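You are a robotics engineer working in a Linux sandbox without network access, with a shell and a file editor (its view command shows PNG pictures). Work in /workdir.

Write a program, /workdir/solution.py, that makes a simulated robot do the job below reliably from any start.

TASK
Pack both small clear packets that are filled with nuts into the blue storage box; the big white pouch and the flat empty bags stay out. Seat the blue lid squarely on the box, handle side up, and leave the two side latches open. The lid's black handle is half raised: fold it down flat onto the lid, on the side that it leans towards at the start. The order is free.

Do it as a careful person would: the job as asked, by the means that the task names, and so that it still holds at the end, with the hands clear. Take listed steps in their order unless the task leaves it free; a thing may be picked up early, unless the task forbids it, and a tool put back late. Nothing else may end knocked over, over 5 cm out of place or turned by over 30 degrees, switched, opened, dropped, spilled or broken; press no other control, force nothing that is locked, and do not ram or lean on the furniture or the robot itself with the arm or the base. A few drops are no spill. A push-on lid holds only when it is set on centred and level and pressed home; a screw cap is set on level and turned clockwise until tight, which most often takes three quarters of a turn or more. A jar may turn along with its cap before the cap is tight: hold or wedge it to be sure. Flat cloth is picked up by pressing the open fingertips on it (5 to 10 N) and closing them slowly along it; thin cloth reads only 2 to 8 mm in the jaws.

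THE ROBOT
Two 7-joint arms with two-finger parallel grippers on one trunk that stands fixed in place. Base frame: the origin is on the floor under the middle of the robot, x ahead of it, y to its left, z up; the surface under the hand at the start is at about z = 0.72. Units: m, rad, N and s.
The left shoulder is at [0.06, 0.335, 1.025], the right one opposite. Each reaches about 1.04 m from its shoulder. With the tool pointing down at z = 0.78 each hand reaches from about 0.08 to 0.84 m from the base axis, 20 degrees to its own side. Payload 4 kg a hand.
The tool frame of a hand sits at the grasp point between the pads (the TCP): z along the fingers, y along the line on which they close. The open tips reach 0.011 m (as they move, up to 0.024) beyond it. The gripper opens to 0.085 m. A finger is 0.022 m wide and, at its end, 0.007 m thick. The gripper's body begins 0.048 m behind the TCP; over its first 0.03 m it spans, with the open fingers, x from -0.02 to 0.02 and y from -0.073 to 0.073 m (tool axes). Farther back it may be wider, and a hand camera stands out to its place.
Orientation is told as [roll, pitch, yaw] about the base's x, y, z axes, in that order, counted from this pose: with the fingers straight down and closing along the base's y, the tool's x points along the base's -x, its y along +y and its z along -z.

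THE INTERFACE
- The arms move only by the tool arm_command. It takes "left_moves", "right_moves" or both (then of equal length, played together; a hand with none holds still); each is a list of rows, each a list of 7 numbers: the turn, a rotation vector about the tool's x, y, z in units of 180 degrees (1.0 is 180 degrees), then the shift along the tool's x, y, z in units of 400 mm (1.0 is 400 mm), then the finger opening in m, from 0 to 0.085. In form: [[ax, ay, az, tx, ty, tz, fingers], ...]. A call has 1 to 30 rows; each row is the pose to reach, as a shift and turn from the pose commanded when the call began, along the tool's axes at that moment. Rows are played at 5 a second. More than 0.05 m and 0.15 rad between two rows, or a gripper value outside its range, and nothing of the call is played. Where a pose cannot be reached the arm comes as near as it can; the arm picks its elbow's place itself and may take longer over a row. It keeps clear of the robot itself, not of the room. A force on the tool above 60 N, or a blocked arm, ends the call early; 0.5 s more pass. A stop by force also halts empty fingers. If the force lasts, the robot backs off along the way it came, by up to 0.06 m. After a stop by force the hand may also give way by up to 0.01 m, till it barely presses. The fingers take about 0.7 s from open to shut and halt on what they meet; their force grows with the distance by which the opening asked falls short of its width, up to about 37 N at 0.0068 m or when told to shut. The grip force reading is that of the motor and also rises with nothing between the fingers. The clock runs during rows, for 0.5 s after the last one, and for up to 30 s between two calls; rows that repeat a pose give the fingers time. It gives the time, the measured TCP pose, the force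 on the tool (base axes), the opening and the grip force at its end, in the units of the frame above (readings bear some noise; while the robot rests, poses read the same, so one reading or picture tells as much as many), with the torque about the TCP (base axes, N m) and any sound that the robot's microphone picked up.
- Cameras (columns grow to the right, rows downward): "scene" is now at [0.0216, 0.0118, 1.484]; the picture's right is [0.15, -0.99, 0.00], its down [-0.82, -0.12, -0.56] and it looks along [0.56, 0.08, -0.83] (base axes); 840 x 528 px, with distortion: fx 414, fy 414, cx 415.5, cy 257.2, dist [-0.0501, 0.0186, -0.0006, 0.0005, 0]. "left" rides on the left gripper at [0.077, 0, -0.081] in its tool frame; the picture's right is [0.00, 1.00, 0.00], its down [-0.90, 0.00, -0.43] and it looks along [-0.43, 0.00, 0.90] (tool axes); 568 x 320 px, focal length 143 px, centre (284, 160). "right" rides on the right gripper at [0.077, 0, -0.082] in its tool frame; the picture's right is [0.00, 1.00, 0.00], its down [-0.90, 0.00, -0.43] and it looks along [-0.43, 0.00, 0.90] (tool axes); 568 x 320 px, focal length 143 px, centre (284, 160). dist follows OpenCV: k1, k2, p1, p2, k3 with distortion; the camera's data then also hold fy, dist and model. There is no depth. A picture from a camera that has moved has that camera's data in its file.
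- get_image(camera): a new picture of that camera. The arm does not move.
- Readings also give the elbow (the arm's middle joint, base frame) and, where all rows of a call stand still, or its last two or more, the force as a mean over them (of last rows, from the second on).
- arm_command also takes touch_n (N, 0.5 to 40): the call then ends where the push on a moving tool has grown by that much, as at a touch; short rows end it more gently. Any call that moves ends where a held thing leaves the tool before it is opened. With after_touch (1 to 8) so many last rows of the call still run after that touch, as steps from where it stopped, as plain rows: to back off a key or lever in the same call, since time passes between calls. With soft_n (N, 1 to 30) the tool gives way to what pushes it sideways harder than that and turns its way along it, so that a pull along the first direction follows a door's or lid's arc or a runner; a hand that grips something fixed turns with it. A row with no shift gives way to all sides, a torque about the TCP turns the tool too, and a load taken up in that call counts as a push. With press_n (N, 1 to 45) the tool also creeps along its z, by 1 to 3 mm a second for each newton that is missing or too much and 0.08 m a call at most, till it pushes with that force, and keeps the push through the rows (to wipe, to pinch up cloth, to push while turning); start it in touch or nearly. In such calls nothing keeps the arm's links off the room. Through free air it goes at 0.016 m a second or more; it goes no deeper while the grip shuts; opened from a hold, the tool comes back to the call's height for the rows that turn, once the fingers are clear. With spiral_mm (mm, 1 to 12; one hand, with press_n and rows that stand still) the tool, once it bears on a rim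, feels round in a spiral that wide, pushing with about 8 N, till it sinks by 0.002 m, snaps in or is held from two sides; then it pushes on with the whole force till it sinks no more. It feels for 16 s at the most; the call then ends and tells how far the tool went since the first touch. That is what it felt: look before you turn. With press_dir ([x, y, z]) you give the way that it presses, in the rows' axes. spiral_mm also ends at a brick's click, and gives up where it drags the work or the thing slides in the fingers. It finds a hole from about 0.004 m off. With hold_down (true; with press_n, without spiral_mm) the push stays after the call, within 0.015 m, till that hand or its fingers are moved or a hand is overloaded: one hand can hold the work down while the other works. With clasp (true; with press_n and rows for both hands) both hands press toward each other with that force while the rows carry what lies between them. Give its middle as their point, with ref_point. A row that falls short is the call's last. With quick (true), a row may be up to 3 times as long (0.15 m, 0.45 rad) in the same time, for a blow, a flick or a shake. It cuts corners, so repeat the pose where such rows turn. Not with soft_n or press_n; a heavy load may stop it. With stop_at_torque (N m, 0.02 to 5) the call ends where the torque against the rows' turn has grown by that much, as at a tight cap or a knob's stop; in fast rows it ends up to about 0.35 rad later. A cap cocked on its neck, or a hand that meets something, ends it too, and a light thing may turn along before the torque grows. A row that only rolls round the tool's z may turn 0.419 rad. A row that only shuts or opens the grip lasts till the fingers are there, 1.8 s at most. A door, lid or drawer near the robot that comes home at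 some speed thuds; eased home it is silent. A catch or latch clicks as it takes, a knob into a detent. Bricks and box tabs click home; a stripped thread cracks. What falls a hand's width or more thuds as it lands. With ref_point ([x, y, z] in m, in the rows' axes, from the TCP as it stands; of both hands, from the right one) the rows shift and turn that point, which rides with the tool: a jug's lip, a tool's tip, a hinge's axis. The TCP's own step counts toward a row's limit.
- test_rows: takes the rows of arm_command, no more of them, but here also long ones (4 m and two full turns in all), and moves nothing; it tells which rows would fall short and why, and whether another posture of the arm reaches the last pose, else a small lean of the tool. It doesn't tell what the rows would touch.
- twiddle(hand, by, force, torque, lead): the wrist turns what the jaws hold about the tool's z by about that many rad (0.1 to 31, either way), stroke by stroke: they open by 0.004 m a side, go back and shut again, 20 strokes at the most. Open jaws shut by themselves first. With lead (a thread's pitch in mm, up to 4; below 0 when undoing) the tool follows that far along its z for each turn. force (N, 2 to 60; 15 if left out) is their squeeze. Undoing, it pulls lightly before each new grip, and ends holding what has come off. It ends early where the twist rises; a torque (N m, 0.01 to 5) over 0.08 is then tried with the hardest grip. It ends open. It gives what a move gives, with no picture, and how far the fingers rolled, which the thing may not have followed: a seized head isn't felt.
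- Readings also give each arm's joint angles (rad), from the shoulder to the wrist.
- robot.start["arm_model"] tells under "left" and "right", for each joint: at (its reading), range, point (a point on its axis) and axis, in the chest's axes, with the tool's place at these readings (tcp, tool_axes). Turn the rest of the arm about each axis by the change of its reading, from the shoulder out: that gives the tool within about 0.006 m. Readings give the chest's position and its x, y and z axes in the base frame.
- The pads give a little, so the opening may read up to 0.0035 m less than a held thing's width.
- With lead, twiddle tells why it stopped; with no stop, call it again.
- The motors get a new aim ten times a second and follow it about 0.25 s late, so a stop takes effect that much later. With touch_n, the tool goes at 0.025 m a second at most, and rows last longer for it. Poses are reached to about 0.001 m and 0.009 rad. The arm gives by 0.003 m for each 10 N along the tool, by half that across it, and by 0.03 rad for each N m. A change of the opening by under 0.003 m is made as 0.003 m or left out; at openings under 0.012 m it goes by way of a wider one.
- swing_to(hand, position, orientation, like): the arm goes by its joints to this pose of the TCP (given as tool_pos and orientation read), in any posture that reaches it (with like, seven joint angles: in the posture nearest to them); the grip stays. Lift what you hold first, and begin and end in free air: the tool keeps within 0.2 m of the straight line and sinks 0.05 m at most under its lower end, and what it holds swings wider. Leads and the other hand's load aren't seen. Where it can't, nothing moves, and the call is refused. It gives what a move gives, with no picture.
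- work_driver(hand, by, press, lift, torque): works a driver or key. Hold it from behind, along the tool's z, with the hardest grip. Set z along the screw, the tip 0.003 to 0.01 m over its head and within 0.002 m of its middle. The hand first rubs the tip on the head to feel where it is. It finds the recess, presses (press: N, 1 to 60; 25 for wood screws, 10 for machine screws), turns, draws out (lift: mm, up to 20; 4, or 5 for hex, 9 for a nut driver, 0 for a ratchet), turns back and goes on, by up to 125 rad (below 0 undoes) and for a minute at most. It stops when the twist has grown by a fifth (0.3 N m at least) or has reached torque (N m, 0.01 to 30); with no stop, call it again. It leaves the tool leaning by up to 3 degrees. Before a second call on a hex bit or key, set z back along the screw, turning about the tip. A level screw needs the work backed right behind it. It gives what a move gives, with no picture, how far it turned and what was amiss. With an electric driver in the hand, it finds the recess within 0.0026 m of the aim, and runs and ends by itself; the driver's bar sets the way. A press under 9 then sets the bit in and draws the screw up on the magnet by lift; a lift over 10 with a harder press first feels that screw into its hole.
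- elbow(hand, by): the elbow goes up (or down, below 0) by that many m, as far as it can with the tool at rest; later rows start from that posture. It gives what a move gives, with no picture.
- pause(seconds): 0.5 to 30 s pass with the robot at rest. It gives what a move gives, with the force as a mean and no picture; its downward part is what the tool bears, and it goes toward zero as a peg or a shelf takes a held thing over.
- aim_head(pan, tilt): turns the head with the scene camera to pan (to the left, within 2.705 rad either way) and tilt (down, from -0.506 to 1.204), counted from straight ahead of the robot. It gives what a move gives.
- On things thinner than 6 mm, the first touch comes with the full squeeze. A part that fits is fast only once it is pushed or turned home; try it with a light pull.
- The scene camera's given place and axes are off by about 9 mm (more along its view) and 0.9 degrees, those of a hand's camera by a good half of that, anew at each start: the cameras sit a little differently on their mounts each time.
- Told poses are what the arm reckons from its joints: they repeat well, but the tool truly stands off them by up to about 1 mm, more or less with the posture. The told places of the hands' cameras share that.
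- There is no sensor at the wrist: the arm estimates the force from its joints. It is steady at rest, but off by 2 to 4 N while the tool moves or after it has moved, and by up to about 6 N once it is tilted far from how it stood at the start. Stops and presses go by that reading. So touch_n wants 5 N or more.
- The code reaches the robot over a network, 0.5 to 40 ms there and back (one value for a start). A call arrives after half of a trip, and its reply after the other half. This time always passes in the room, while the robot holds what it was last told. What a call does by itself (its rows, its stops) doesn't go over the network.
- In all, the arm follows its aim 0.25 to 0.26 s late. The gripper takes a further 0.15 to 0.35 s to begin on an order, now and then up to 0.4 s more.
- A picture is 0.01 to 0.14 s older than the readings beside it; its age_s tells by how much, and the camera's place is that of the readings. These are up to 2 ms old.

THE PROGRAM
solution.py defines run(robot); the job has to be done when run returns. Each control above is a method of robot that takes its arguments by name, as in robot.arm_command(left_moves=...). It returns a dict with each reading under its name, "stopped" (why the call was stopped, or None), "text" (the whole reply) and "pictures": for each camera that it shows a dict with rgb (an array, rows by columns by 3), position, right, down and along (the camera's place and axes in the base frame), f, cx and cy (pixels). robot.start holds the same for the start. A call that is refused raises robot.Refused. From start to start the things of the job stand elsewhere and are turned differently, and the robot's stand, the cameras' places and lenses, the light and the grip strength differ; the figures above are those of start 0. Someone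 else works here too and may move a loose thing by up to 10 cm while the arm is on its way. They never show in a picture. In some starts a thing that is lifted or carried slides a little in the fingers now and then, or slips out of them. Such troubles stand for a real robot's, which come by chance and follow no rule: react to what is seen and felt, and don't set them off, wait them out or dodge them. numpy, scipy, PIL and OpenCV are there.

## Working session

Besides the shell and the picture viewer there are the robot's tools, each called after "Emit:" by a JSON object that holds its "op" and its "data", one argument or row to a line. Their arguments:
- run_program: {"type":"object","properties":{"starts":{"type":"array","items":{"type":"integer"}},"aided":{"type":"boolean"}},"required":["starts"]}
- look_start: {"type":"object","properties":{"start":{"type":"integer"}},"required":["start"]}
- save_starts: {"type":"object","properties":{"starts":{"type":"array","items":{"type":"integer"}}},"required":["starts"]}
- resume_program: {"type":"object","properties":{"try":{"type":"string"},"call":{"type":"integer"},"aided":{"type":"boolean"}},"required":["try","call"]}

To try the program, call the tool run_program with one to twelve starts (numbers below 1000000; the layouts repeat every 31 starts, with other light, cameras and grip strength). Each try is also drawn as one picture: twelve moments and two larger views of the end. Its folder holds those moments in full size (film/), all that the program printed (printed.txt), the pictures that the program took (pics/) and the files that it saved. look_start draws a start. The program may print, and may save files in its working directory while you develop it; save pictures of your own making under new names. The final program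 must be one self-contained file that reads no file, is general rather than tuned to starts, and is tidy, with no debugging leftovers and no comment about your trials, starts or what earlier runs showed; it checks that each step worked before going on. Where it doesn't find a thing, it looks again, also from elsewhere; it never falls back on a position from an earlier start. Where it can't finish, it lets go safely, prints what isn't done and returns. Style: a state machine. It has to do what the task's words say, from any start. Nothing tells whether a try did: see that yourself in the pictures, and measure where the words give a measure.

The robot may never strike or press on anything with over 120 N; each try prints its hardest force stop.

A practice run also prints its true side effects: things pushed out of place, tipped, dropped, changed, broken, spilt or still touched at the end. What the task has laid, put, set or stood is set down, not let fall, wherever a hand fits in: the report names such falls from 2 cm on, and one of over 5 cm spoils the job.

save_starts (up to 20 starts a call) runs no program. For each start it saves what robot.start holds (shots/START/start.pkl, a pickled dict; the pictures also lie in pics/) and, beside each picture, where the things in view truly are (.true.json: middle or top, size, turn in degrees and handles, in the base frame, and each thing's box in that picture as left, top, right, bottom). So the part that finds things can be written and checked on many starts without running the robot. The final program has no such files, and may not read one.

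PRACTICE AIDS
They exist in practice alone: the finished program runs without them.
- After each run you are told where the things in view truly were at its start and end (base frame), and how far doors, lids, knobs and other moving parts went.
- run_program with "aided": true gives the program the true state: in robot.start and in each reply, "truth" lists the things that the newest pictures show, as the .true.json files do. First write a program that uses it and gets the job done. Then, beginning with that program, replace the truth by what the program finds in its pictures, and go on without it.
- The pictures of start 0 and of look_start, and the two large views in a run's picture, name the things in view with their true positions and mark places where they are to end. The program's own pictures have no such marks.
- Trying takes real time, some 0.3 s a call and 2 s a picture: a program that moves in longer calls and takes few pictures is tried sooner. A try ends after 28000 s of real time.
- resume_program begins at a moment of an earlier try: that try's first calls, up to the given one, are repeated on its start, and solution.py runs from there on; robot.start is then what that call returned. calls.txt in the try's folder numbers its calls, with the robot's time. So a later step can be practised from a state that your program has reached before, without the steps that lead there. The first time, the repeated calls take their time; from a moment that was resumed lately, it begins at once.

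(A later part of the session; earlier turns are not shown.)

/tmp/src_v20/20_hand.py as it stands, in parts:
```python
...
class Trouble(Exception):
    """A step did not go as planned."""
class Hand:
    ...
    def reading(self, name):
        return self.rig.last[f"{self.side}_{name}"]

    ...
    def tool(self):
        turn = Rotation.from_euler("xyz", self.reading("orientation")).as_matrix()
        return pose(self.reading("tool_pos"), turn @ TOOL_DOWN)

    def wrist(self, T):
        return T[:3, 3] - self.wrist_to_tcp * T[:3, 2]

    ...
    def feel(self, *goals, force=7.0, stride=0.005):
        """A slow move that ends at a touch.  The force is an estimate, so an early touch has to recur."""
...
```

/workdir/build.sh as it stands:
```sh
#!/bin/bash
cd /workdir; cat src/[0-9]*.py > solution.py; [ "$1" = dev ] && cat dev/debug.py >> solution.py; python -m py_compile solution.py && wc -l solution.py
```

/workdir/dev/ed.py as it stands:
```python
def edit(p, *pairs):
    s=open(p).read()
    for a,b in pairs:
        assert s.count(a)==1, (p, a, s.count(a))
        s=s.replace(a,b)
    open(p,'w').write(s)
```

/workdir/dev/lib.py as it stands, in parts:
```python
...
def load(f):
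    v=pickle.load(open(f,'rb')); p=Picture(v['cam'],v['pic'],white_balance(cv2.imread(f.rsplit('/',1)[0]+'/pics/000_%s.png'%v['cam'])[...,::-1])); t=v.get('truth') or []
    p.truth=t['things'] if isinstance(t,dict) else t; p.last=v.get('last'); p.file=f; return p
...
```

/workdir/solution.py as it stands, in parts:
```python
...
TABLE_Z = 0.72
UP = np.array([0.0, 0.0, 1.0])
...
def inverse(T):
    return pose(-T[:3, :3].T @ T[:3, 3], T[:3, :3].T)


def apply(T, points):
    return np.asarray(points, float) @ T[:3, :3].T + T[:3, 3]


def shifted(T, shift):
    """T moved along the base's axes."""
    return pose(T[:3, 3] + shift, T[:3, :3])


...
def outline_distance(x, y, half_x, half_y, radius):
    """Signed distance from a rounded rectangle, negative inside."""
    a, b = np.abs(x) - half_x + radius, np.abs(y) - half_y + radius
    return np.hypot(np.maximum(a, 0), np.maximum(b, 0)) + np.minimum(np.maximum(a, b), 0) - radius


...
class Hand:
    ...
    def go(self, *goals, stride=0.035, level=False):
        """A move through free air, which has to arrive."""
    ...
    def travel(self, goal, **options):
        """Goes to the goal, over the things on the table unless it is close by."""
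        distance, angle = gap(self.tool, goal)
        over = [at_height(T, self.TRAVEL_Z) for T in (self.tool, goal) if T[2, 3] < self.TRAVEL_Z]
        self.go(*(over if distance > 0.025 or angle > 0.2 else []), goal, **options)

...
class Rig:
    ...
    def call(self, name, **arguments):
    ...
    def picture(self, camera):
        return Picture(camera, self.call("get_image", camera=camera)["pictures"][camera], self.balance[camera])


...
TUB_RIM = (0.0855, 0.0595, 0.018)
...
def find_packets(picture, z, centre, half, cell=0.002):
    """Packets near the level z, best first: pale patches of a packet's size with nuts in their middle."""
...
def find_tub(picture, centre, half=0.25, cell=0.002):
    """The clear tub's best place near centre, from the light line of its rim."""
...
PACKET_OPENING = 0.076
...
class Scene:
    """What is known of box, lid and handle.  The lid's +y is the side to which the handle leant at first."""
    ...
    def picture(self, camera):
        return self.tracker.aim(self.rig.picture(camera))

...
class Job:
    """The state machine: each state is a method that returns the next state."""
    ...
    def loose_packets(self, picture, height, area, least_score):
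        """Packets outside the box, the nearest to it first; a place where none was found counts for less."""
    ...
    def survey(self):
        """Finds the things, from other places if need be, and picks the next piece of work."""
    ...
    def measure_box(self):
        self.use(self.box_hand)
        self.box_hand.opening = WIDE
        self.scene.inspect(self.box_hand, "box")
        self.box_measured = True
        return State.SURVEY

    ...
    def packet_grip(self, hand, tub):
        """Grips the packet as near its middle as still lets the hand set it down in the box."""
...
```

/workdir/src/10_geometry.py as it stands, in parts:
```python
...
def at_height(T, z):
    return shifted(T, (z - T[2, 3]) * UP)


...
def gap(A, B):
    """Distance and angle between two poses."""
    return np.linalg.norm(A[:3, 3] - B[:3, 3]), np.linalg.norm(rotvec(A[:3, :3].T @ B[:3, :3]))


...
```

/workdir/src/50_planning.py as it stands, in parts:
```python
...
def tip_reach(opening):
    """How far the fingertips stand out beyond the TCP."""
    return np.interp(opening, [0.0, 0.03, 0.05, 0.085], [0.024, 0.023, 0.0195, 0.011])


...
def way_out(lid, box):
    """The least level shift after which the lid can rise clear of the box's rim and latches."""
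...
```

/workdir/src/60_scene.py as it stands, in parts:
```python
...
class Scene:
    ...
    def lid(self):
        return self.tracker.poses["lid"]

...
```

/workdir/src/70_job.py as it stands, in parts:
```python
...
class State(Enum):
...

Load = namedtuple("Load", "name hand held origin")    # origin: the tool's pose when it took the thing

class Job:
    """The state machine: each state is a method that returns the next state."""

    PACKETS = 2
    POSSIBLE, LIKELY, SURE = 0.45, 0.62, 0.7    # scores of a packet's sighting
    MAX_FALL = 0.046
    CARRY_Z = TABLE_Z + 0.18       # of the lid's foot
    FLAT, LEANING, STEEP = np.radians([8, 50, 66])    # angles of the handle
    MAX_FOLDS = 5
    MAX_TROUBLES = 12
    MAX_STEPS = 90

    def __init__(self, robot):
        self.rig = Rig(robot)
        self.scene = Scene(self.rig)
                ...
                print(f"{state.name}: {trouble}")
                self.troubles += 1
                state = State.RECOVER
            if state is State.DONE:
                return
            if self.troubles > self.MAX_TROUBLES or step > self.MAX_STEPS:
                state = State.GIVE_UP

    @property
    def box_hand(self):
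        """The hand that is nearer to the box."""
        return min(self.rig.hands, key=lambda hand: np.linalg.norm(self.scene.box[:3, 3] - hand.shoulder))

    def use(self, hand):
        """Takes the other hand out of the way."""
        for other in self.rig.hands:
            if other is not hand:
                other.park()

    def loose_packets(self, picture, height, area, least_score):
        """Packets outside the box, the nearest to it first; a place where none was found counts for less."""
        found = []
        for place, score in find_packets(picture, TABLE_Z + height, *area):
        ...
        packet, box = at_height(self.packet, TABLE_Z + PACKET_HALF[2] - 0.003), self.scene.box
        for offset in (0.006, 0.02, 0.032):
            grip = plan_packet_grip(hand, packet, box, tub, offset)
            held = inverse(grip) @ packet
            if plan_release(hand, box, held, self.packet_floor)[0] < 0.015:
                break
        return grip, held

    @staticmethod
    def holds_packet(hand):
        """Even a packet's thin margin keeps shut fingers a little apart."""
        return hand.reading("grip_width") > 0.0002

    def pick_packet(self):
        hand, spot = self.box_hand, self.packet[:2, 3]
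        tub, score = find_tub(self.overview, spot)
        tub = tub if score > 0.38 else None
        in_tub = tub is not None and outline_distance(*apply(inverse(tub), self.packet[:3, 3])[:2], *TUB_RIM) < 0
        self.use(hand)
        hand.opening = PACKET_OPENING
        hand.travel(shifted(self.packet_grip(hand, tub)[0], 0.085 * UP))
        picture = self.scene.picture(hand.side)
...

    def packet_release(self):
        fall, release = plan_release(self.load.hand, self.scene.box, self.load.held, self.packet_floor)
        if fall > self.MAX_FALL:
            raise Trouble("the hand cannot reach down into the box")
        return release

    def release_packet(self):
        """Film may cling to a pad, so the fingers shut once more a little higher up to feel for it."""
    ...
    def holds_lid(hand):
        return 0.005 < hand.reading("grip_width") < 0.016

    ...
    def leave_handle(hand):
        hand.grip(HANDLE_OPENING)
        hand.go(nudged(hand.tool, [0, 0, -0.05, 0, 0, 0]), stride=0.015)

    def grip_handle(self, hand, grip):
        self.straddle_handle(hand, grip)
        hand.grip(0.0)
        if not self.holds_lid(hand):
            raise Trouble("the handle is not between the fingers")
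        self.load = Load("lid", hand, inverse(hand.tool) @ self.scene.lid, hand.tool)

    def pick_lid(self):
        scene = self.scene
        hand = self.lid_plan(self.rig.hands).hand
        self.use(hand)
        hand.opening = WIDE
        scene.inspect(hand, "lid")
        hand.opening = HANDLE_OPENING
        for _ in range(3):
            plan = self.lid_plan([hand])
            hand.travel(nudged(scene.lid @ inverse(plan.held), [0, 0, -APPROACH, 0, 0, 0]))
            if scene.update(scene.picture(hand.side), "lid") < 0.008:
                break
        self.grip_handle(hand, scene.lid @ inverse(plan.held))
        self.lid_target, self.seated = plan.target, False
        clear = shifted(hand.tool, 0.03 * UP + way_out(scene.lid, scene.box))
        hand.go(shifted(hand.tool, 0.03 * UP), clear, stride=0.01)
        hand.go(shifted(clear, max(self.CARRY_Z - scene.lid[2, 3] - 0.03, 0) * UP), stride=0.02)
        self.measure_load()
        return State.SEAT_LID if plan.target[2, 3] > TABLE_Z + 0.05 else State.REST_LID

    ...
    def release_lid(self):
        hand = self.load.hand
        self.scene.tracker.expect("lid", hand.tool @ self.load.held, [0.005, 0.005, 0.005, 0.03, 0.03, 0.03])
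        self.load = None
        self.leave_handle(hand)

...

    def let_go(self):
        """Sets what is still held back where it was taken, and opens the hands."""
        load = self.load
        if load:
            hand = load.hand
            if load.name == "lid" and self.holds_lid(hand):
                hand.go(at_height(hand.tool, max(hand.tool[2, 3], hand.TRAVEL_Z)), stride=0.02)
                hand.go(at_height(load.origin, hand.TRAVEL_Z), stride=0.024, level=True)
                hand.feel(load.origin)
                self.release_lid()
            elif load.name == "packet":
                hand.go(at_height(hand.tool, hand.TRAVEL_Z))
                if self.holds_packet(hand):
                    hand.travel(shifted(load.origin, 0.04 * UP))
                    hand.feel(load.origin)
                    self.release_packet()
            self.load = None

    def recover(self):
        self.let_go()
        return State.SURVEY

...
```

```bash
cd /workdir; cat > dev/x_near.py <<'EOF'


def run(robot):
    job = Job(robot); rig = job.rig
    rig.call("aim_head", pan=0.0, tilt=0.85); job.survey(); job.measure_box(); job.survey()
    hand = job.box_hand; out = []
    for packet in job.loose_packets(job.overview, 0.02, Scene.TABLE, 0.62):
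        job.packet = packet; spot = packet[:2, 3]
        tub, score = find_tub(job.overview, spot); tub = tub if score > 0.38 else None
        in_tub = tub is not None and outline_distance(*apply(inverse(tub), packet[:3, 3])[:2], *TUB_RIM) < 0
        hand.opening = PACKET_OPENING
        hand.travel(shifted(job.packet_grip(hand, tub)[0], 0.085 * UP))
        def look(half):
            pic = job.scene.picture(hand.side); t = robot.get_image(camera=hand.side)['truth']; t = t['things'] if isinstance(t, dict) else t
            c = min((np.array(x['centre'][:2]) for x in t if x['name'] == 'nut packet'), key=lambda c: np.linalg.norm(c - spot))
            f = find_packets(pic, TABLE_Z + (0.025 if in_tub else 0.01), spot, (half, half))[0]
            out.append('%.2f/%.0f/%.0f' % (f.score, 1000 * np.linalg.norm(f.place[:2, 3] - c), 1000 * np.linalg.norm(spot - c))); return f.place
        job.packet = look(0.03); spot = job.packet[:2, 3]; grip = job.packet_grip(hand, tub)[0]
        hand.travel(shifted(grip, 0.085 * UP))
        for h in (0.05, 0.035, 0.02):
            hand.go(shifted(grip, h * UP), stride=0.01); look(0.012)
        hand.go(shifted(grip, 0.085 * UP)); out.append('tub |' if in_tub else '|')
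    print(*out)
EOF
cat src/[0-9]*.py dev/x_near.py > solution.py
```

```text
(no output)
```

Emit:
{"op": "run_program", "data": {
  "starts": [5,13,22,39,50,67],
  "aided": true
}}

```text
start 5: the program ran to its end; ended at 72 s after 39 calls; force stops 0; side effects: none; picture: runs/040_start5/film.png
truly, at the start (base frame, m): nut packet middle [0.651, 0.189, 0.75], turned -90.0 degrees; storage box middle [0.971, 0.128, 0.78], turned 177.0 degrees; nut packet middle [0.425, 0.001, 0.73], turned 106.0 degrees; storage box lid middle [0.98, -0.153, 0.73], turned -9.0 degrees; storage box handle middle [0.983, -0.138, 0.759], turned to 54.8 degrees (shut 0.0, open 180.0); small zip bag middle [0.58, -0.208, 0.722]
truly, at the end (base frame, m): nut packet middle [0.651, 0.189, 0.75], turned -90.0 degrees; storage box middle [0.971, 0.128, 0.78], turned 177.0 degrees; nut packet middle [0.425, 0.001, 0.73], turned 106.0 degrees; storage box lid middle [0.98, -0.153, 0.73], turned -9.0 degrees; storage box handle middle [0.983, -0.138, 0.759], turned to 54.8 degrees (shut 0.0, open 180.0); small zip bag middle [0.585, -0.098, 0.722]; clear tub middle [0.651, 0.189, 0.747], turned -90.0 degrees; small zip bag middle [0.58, -0.208, 0.722]; torn zip bag middle [0.675, -0.208, 0.722]; flour scoop middle [0.6, -0.58, 0.736], turned -86.0 degrees; small zip bag middle [0.582, -0.318, 0.722]; small zip bag middle [0.572, 0.384, 0.722]; kitchen scale tare button middle [0.674, -0.465, 0.739], slid to -0.0 (shut 0.0, open 0.002)
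truly, parts that move: storage box handle turns from 0 (shut) to 180 (open) degrees: 54.8 at the start, 54.8 to 54.8 on the way, 54.8 at the end; kitchen scale tare button slides from 0 (shut) to 2 (open) mm: -0 at the start, -0 to -0 on the way, -0 at the end; right box latch turns from 0 (shut) to 80 (open) degrees: 80 at the start, 80 to 80 on the way, 80 at the end; left box latch turns from 0 (shut) to 80 (open) degrees: 80 at the start, 80 to 80 on the way, 80 at the end
0.72/13/8 0.70/3/13 0.76/5/13 0.74/7/13 tub | 0.84/3/7 0.92/1/3 0.94/1/3 0.94/1/3 |

start 13: the program ran to its end; ended at 66 s after 39 calls; force stops 0; side effects: none; picture: runs/040_start13/film.png
truly, at the start (base frame, m): nut packet middle [0.601, 0.239, 0.75], turned -90.0 degrees; storage box middle [0.751, 0.239, 0.78], turned -90.0 degrees; nut packet middle [0.475, 0.142, 0.73], turned 6.0 degrees; storage box lid middle [0.929, -0.07, 0.73], turned 140.0 degrees; storage box handle middle [0.919, -0.082, 0.759], turned to 54.8 degrees (shut 0.0, open 180.0); small zip bag middle [0.53, -0.158, 0.722]; small zip bag middle [0.535, -0.048, 0.722]; small zip bag middle [0.532, -0.268, 0.722]; torn zip bag middle [0.625, -0.158, 0.722]; clear tub middle [0.601, 0.239, 0.747], turned -90.0 degrees; small zip bag middle [0.522, 0.434, 0.722]; left box latch middle [0.751, 0.372, 0.82], turned to 80.0 degrees (shut 0.0, open 80.0); spoon middle [0.646, 0.42, 0.769], turned 94.0 degrees; bowl middle [0.644, 0.453, 0.756], turned -90.0 degrees; right box latch middle [0.751, 0.105, 0.82], turned to 80.0 degrees (shut 0.0, open 80.0)
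truly, at the end (base frame, m): nut packet middle [0.601, 0.239, 0.75], turned -90.0 degrees; storage box middle [0.751, 0.239, 0.78], turned -90.0 degrees; nut packet middle [0.475, 0.142, 0.73], turned 6.0 degrees; storage box lid middle [0.929, -0.07, 0.73], turned 140.0 degrees; storage box handle middle [0.919, -0.082, 0.759], turned to 54.8 degrees (shut 0.0, open 180.0); clear tub middle [0.601, 0.239, 0.747], turned -90.0 degrees; small zip bag middle [0.535, -0.048, 0.722]; right box latch middle [0.751, 0.105, 0.82], turned to 80.0 degrees (shut 0.0, open 80.0); small zip bag middle [0.522, 0.434, 0.722]; small zip bag middle [0.53, -0.158, 0.722]; flour scoop middle [0.55, -0.53, 0.736], turned -86.0 degrees; torn zip bag middle [0.625, -0.158, 0.722]; spoon middle [0.646, 0.42, 0.769], turned 94.0 degrees; left box latch middle [0.751, 0.372, 0.82], turned to 80.0 degrees (shut 0.0, open 80.0); bowl middle [0.644, 0.453, 0.756], turned -90.0 degrees; kitchen scale tare button middle [0.624, -0.415, 0.739], slid to -0.0 (shut 0.0, open 0.002)
truly, parts that move: storage box handle turns from 0 (shut) to 180 (open) degrees: 54.8 at the start, 54.8 to 54.8 on the way, 54.8 at the end; left box latch turns from 0 (shut) to 80 (open) degrees: 80 at the start, 80 to 80 on the way, 80 at the end; right box latch turns from 0 (shut) to 80 (open) degrees: 80 at the start, 80 to 80 on the way, 80 at the end; kitchen scale tare button slides from 0 (shut) to 2 (open) mm: -0 at the start, -0 to -0 on the way, -0 at the end
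0.79/1/9 0.72/3/1 0.66/5/1 0.60/7/1 tub | 0.94/1/7 0.93/1/1 0.93/1/1 0.92/1/1 |

start 22: the program ran to its end; ended at 70 s after 39 calls; force stops 0; side effects: none; picture: runs/040_start22/film.png
truly, at the start (base frame, m): nut packet middle [0.601, 0.139, 0.75], turned -90.0 degrees; storage box middle [0.938, 0.161, 0.78], turned -17.0 degrees; nut packet middle [0.451, -0.123, 0.73], turned 176.0 degrees; storage box lid middle [0.931, -0.235, 0.73], turned 10.0 degrees; storage box handle middle [0.929, -0.22, 0.759], turned to 54.8 degrees (shut 0.0, open 180.0); clear tub middle [0.601, 0.139, 0.747], turned -90.0 degrees; small zip bag middle [0.53, -0.258, 0.722]; small zip bag middle [0.522, 0.334, 0.722]; small zip bag middle [0.535, -0.148, 0.722]; small zip bag middle [0.532, -0.368, 0.722]; spoon middle [0.646, 0.32, 0.769], turned 94.0 degrees; bowl middle [0.644, 0.353, 0.756], turned -90.0 degrees; torn zip bag middle [0.625, -0.258, 0.722]; left box latch middle [0.81, 0.199, 0.82], turned to 80.0 degrees (shut 0.0, open 80.0)
truly, at the end (base frame, m): nut packet middle [0.601, 0.139, 0.75], turned -90.0 degrees; storage box middle [0.938, 0.161, 0.78], turned -17.0 degrees; nut packet middle [0.451, -0.123, 0.73], turned 176.0 degrees; storage box lid middle [0.931, -0.235, 0.73], turned 10.0 degrees; small zip bag middle [0.535, -0.148, 0.722]; small zip bag middle [0.53, -0.258, 0.722]; torn zip bag middle [0.625, -0.258, 0.722]; small zip bag middle [0.532, -0.368, 0.722]; flour scoop middle [0.55, -0.63, 0.736], turned -86.0 degrees; clear tub middle [0.601, 0.139, 0.747], turned -90.0 degrees; kitchen scale tare button middle [0.624, -0.515, 0.739], slid to -0.0 (shut 0.0, open 0.002); kitchen scale middle [0.71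, -0.46, 0.729], turned -90.0 degrees
truly, parts that move: storage box handle turns from 0 (shut) to 180 (open) degrees: 54.8 at the start, 54.8 to 54.8 on the way, 54.8 at the end; left box latch turns from 0 (shut) to 80 (open) degrees: 80 at the start, 80 to 80 on the way, 80 at the end; kitchen scale tare button slides from 0 (shut) to 2 (open) mm: -0 at the start, -0 to -0 on the way, -0 at the end; right box latch turns from 0 (shut) to 80 (open) degrees: 80 at the start, 80 to 80 on the way, 80 at the end
0.70/7/8 0.69/13/7 0.70/7/7 0.66/13/7 tub | 0.96/1/7 0.97/1/1 0.95/3/1 0.91/3/1 |

start 39: the program ran to its end; ended at 72 s after 40 calls; force stops 0; side effects: none; picture: runs/040_start39/film.png
truly, at the start (base frame, m): nut packet middle [0.601, 0.139, 0.75], turned -90.0 degrees; storage box middle [0.751, 0.139, 0.78], turned -90.0 degrees; nut packet middle [0.3, -0.09, 0.73], turned -2.0 degrees; storage box lid middle [0.772, -0.189, 0.732], turned -165.0 degrees; storage box handle middle [0.776, -0.204, 0.76], turned to 54.9 degrees (shut 0.0, open 180.0); clear tub middle [0.601, 0.139, 0.747], turned -90.0 degrees; right box latch middle [0.751, 0.005, 0.82], turned to 80.0 degrees (shut 0.0, open 80.0); small zip bag middle [0.522, 0.334, 0.722]; left box latch middle [0.751, 0.272, 0.82], turned to 80.0 degrees (shut 0.0, open 80.0)
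truly, at the end (base frame, m): nut packet middle [0.601, 0.139, 0.75], turned -90.0 degrees; storage box middle [0.751, 0.139, 0.78], turned -90.0 degrees; nut packet middle [0.3, -0.09, 0.73], turned -2.0 degrees; storage box lid middle [0.772, -0.189, 0.732], turned -165.0 degrees; storage box handle middle [0.776, -0.204, 0.76], turned to 54.9 degrees (shut 0.0, open 180.0); small zip bag middle [0.535, -0.148, 0.722]; small zip bag middle [0.53, -0.258, 0.722]; flour scoop middle [0.55, -0.63, 0.736], turned -86.0 degrees; kitchen scale tare button middle [0.624, -0.515, 0.739], slid to -0.0 (shut 0.0, open 0.002); small zip bag middle [0.532, -0.368, 0.722]; clear tub middle [0.601, 0.139, 0.747], turned -90.0 degrees; kitchen scale middle [0.71, -0.46, 0.729], turned -90.0 degrees
truly, parts that move: storage box handle turns from 0 (shut) to 180 (open) degrees: 54.9 at the start, 54.9 to 54.9 on the way, 54.9 at the end; right box latch turns from 0 (shut) to 80 (open) degrees: 80 at the start, 80 to 80 on the way, 80 at the end; left box latch turns from 0 (shut) to 80 (open) degrees: 80 at the start, 80 to 80 on the way, 80 at the end; kitchen scale tare button slides from 0 (shut) to 2 (open) mm: -0 at the start, -0 to -0 on the way, -0 at the end
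0.83/1/5 0.70/5/1 0.72/5/1 0.65/7/1 tub | 0.88/2/8 0.92/0/2 0.91/2/2 0.86/2/2 |

start 50: the program ran to its end; ended at 64 s after 39 calls; force stops 0; side effects: none; picture: runs/040_start50/film.png
truly, at the start (base frame, m): nut packet middle [0.6, 0.189, 0.75], turned -90.0 degrees; storage box middle [0.751, 0.189, 0.78], turned -90.0 degrees; nut packet middle [0.372, 0.209, 0.73], turned -172.0 degrees; storage box lid middle [0.871, -0.139, 0.73], turned 163.0 degrees; storage box handle middle [0.866, -0.154, 0.759], turned to 54.8 degrees (shut 0.0, open 180.0); small zip bag middle [0.53, -0.208, 0.722]; small zip bag middle [0.535, -0.098, 0.722]; small zip bag middle [0.532, -0.318, 0.722]; torn zip bag middle [0.625, -0.208, 0.722]
truly, at the end (base frame, m): nut packet middle [0.6, 0.189, 0.75], turned -90.0 degrees; storage box middle [0.767, 0.131, 0.78], turned -90.0 degrees; nut packet middle [0.372, 0.209, 0.73], turned -172.0 degrees; storage box lid middle [0.871, -0.139, 0.73], turned 163.0 degrees; storage box handle middle [0.866, -0.154, 0.759], turned to 54.8 degrees (shut 0.0, open 180.0); clear tub middle [0.6, 0.189, 0.747], turned -90.0 degrees; small zip bag middle [0.522, 0.384, 0.722]; flour scoop middle [0.55, -0.58, 0.736], turned -86.0 degrees; spoon middle [0.645, 0.371, 0.769], turned 94.0 degrees; bowl middle [0.644, 0.403, 0.756], turned -90.0 degrees; small zip bag middle [0.535, -0.098, 0.722]; kitchen scale tare button middle [0.624, -0.465, 0.739], slid to -0.0 (shut 0.0, open 0.002); left box latch middle [0.767, 0.264, 0.82], turned to 80.0 degrees (shut 0.0, open 80.0); small zip bag middle [0.532, -0.318, 0.722]; right box latch middle [0.768, -0.003, 0.82], turned to 80.0 degrees (shut 0.0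, open 80.0)
truly, parts that move: storage box handle turns from 0 (shut) to 180 (open) degrees: 54.8 at the start, 54.8 to 54.8 on the way, 54.8 at the end; kitchen scale tare button slides from 0 (shut) to 2 (open) mm: -0 at the start, -0 to -0 on the way, -0 at the end; left box latch turns from 0 (shut) to 80 (open) degrees: 80 at the start, 80 to 80 on the way, 80 at the end; right box latch turns from 0 (shut) to 80 (open) degrees: 80 at the start, 80 to 80 on the way, 80 at the end
0.75/2/8 0.72/4/2 0.69/6/2 0.63/4/2 tub | 0.94/1/8 0.90/2/1 0.91/1/1 0.89/1/1 |

start 67: the program ran to its end; ended at 72 s after 39 calls; force stops 0; side effects: none; picture: runs/040_start67/film.png
truly, at the start (base frame, m): nut packet middle [0.651, 0.189, 0.75], turned -90.0 degrees; storage box middle [0.971, 0.128, 0.78], turned 177.0 degrees; nut packet middle [0.425, 0.001, 0.73], turned 106.0 degrees; storage box lid middle [0.98, -0.153, 0.73], turned -9.0 degrees; storage box handle middle [0.983, -0.138, 0.759], turned to 54.8 degrees (shut 0.0, open 180.0); small zip bag middle [0.58, -0.208, 0.722]; small zip bag middle [0.585, -0.098, 0.722]; small zip bag middle [0.582, -0.318, 0.722]
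truly, at the end (base frame, m): nut packet middle [0.651, 0.189, 0.75], turned -90.0 degrees; storage box middle [0.971, 0.128, 0.78], turned 177.0 degrees; nut packet middle [0.425, 0.001, 0.73], turned 106.0 degrees; storage box lid middle [0.98, -0.153, 0.73], turned -9.0 degrees; storage box handle middle [0.983, -0.138, 0.759], turned to 54.8 degrees (shut 0.0, open 180.0); small zip bag middle [0.585, -0.098, 0.722]; small zip bag middle [0.58, -0.208, 0.722]; clear tub middle [0.651, 0.189, 0.747], turned -90.0 degrees; torn zip bag middle [0.675, -0.208, 0.722]; flour scoop middle [0.6, -0.58, 0.736], turned -86.0 degrees; small zip bag middle [0.582, -0.318, 0.722]; small zip bag middle [0.572, 0.384, 0.722]; kitchen scale tare button middle [0.674, -0.465, 0.739], slid to -0.0 (shut 0.0, open 0.002)
truly, parts that move: storage box handle turns from 0 (shut) to 180 (open) degrees: 54.8 at the start, 54.8 to 54.8 on the way, 54.8 at the end; kitchen scale tare button slides from 0 (shut) to 2 (open) mm: -0 at the start, -0 to -0 on the way, -0 at the end; right box latch turns from 0 (shut) to 80 (open) degrees: 80 at the start, 80 to 80 on the way, 80 at the end; left box latch turns from 0 (shut) to 80 (open) degrees: 80 at the start, 80 to 80 on the way, 80 at the end
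0.72/7/8 0.71/13/7 0.68/7/7 0.66/13/7 tub | 0.84/1/5 0.84/1/1 0.84/1/1 0.87/1/1 |
```

```bash
cd /workdir; cat > /tmp/e.py <<'EOF'
import sys; sys.path.insert(0, 'dev')
from ed import edit
s = open('src/70_job.py').read()
a = s.index("    def pick_packet(self):"); b = s.index("    def packet_release(self):")
new = '''    def packets_below(self, hand, in_tub, within):
        """Packets that the hand's camera shows near the place of the chosen one."""
        area = (self.packet[:2, 3], (within, within))
        return self.loose_packets(self.scene.picture(hand.side), 0.025 if in_tub else 0.01, area, self.POSSIBLE)

    def straddle_packet(self, hand, grip, in_tub):
        """Takes a last look, then feels for the ground under the packet, so that the fingers shut just above it."""
        hand.go(shifted(grip, 0.06 * UP))
        hand.feel(shifted(grip, 0.02 * UP))
        if min((gap(place, self.packet)[0] for place in self.packets_below(hand, in_tub, 0.1)), default=0) > 0.025:
            raise Trouble("the packet has moved")
        growth = (tip_reach(0.0) - tip_reach(PACKET_OPENING)) * grip[:3, 2]    # of the fingers as they shut
        hand.feel(shifted(grip, growth - 0.003 * UP))
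        height = hand.tool[2, 3] - growth[2] - grip[2, 3]
        if height > 0.03:
            raise Trouble("the hand met something above the packet")
        hand.go(shifted(grip, (max(height, 0) + 0.002) * UP))

    def pick_packet(self):
        hand = self.box_hand
        tub, score = find_tub(self.overview, self.packet[:2, 3])
        tub = tub if score > 0.38 else None
        in_tub = tub is not None and outline_distance(*apply(inverse(tub), self.packet[:3, 3])[:2], *TUB_RIM) < 0
        self.use(hand)
        hand.opening = PACKET_OPENING
        hand.travel(shifted(self.packet_grip(hand, tub)[0], 0.085 * UP))
        seen = self.packets_below(hand, in_tub, 0.03)
        if not seen:
            self.dead_ends.append(self.packet)
            raise Trouble("the packet is not where it was")
        self.packet = seen[0]
        grip, held = self.packet_grip(hand, tub)
        hand.travel(shifted(grip, 0.085 * UP))
        self.straddle_packet(hand, grip, in_tub)
        width = hand.grip(0.0)
        self.load = Load("packet", hand, held, hand.tool)
        if width < self.FIRM_PINCH:
            self.release_packet()
            raise Trouble("the packet is not well between the fingers")
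        hand.go(shifted(hand.tool, 0.04 * UP), stride=0.01)
        hand.go(at_height(hand.tool, hand.TRAVEL_Z), stride=0.025)
        if not self.holds_packet(hand):
            raise Trouble("the packet did not come along")
        self.carried += 1
        return State.PACK_PACKET

'''
open('src/70_job.py', 'w').write(s[:a] + new + s[b:])
edit('src/70_job.py', ("    MAX_FALL = 0.046\n", "    FIRM_PINCH = 0.0017            # fingers that shut farther hold no more than a packet's margin\n    MAX_FALL = 0.046\n"))
EOF
python /tmp/e.py; ./build.sh dev; cat runs/0[12]*/log.txt runs/03[78]*/log.txt | grep -E "^[A-Z_]+: " | cut -c1-70 | sort | uniq -c | sort -rn | head -30
```

```text
1495 solution.py
     28 PICK_LID: the lid's handle is out of reach
     25 SURVEY: a packet cannot be found
     19 PICK_LID: the left hand did not arrive: it fell short
     10 PICK_PACKET: the packet did not come along
      7 PICK_PACKET: the hand cannot reach into the box
      6 PACK_PACKET: the box is not where it was
      6 FOLD_HANDLE: the left hand did not arrive: out of reach
      4 PICK_PACKET: the hand met something above the packet
      4 CHECK_LID: the left hand did not arrive: it fell short
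      2 PICK_PACKET: the left hand did not arrive: stopped in row 3 (left hand
      2 PICK_LID: the left hand did not arrive: stopped in row 6 (left hand): 
      2 PICK_LID: the handle is not between the fingers
      1 SEAT_LID: the lid did not go down over the rim
      1 PICK_PACKET: the packet is not where it was
      1 PICK_PACKET: the left hand did not arrive: stopped in row 1 (left hand
      1 PICK_LID: the right hand did not arrive: stopped in row 8 (right hand)
      1 PICK_LID: the right hand did not arrive: stopped in row 5 (right hand)
      1 PICK_LID: the right hand did not arrive: stopped in row 4 (right hand)
      1 PICK_LID: the right hand did not arrive: it fell short
      1 PICK_LID: the lid is not in the hand as it should be
      1 PICK_LID: the left hand did not arrive: stopped in row 4 (left hand): 
      1 PICK_LID: the hand met something on its way to the handle
      1 PACK_PACKET: the packet was lost on the way
      1 PACK_PACKET: the left hand did not arrive: stopped in row 16 (left han
      1 CHECK_BOX: no packet is to be seen in the box
```

```bash
cd /workdir; cat > /tmp/e.py <<'EOF'
import sys; sys.path.insert(0, 'dev')
from ed import edit
edit('src/20_hand.py', ('''    def wrist(self, T):
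''', '''    @property
    def holding(self):
        """Whether anything, be it a packet's thin margin, keeps the shut fingers apart."""
        return self.opening == 0 and self.reading("grip_width") > 0.0002

    def wrist(self, T):
'''))
s = open('src/70_job.py').read()
a = s.index("    def let_go(self):"); b = s.index("    def recover(self):")
s = s[:a] + '''    def let_go(self):
        """Sets what is still held back where it was taken."""
        if self.load and self.load.hand.holding:
            name, hand, _, origin = self.load
            hand.go(at_height(hand.tool, max(hand.tool[2, 3], hand.TRAVEL_Z)), stride=0.02)
            hand.go(at_height(origin, hand.TRAVEL_Z), stride=0.024, level=name == "lid")
            hand.feel(origin)
            if name == "lid":
                self.release_lid()
            else:
                self.release_packet()
        self.load = None

''' + s[b:]
s = s.replace('''    @staticmethod
    def holds_packet(hand):
        """Even a packet's thin margin keeps shut fingers a little apart."""
        return hand.reading("grip_width") > 0.0002

''', '').replace("self.holds_packet(hand)", "hand.holding")
open('src/70_job.py', 'w').write(s)
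edit('src/70_job.py',
('''        if not self.holds_lid(hand):
            raise Trouble("the handle is not between the fingers")
        self.load = Load("lid", hand, inverse(hand.tool) @ self.scene.lid, hand.tool)
''', '''        if not self.holds_lid(hand):
            self.leave_handle(hand)
            raise Trouble("the handle is not between the fingers")
'''),
('''        self.lid_target, self.seated = plan.target, False
        clear = shifted(hand.tool, 0.03 * UP + way_out(scene.lid, scene.box))
        hand.go(shifted(hand.tool, 0.03 * UP), clear, stride=0.01)
        hand.go(shifted(clear, max(self.CARRY_Z - scene.lid[2, 3] - 0.03, 0) * UP), stride=0.02)
''', '''        clear = shifted(hand.tool, way_out(scene.lid, scene.box))
        self.load = Load("lid", hand, inverse(hand.tool) @ scene.lid, clear)
        self.lid_target, self.seated = plan.target, False
        hand.go(shifted(hand.tool, 0.03 * UP), shifted(clear, 0.03 * UP), stride=0.01)
        hand.go(shifted(clear, max(self.CARRY_Z - scene.lid[2, 3], 0.03) * UP), stride=0.02)
'''),
("# origin: the tool's pose when it took the thing", "# origin: the tool's pose that would put the thing back"))
EOF
python /tmp/e.py; ./build.sh dev; grep -n "holding" src/70_job.py | cut -c1-120
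```

```text
1491 solution.py
176:        if not hand.holding:
195:            if not hand.holding:
205:        if not hand.holding:
299:    def holding_at(self, place, height=0.0):
305:        hand.go(self.holding_at(at_height(place, self.CARRY_Z)), stride=0.024, level=True)
318:        hand.go(self.holding_at(self.lid_target, 0.06), stride=0.02)
319:        hand.feel(self.holding_at(self.lid_target, -0.001))
331:            if hand.slack(self.holding_at(seat, hover)) < 0.006:
333:            hand.go(self.holding_at(seat, hover), stride=0.01)
339:        hand.feel(self.holding_at(seat, hover), self.holding_at(seat, -0.002), stride=0.003)
401:        if self.load and self.load.hand.holding:
```

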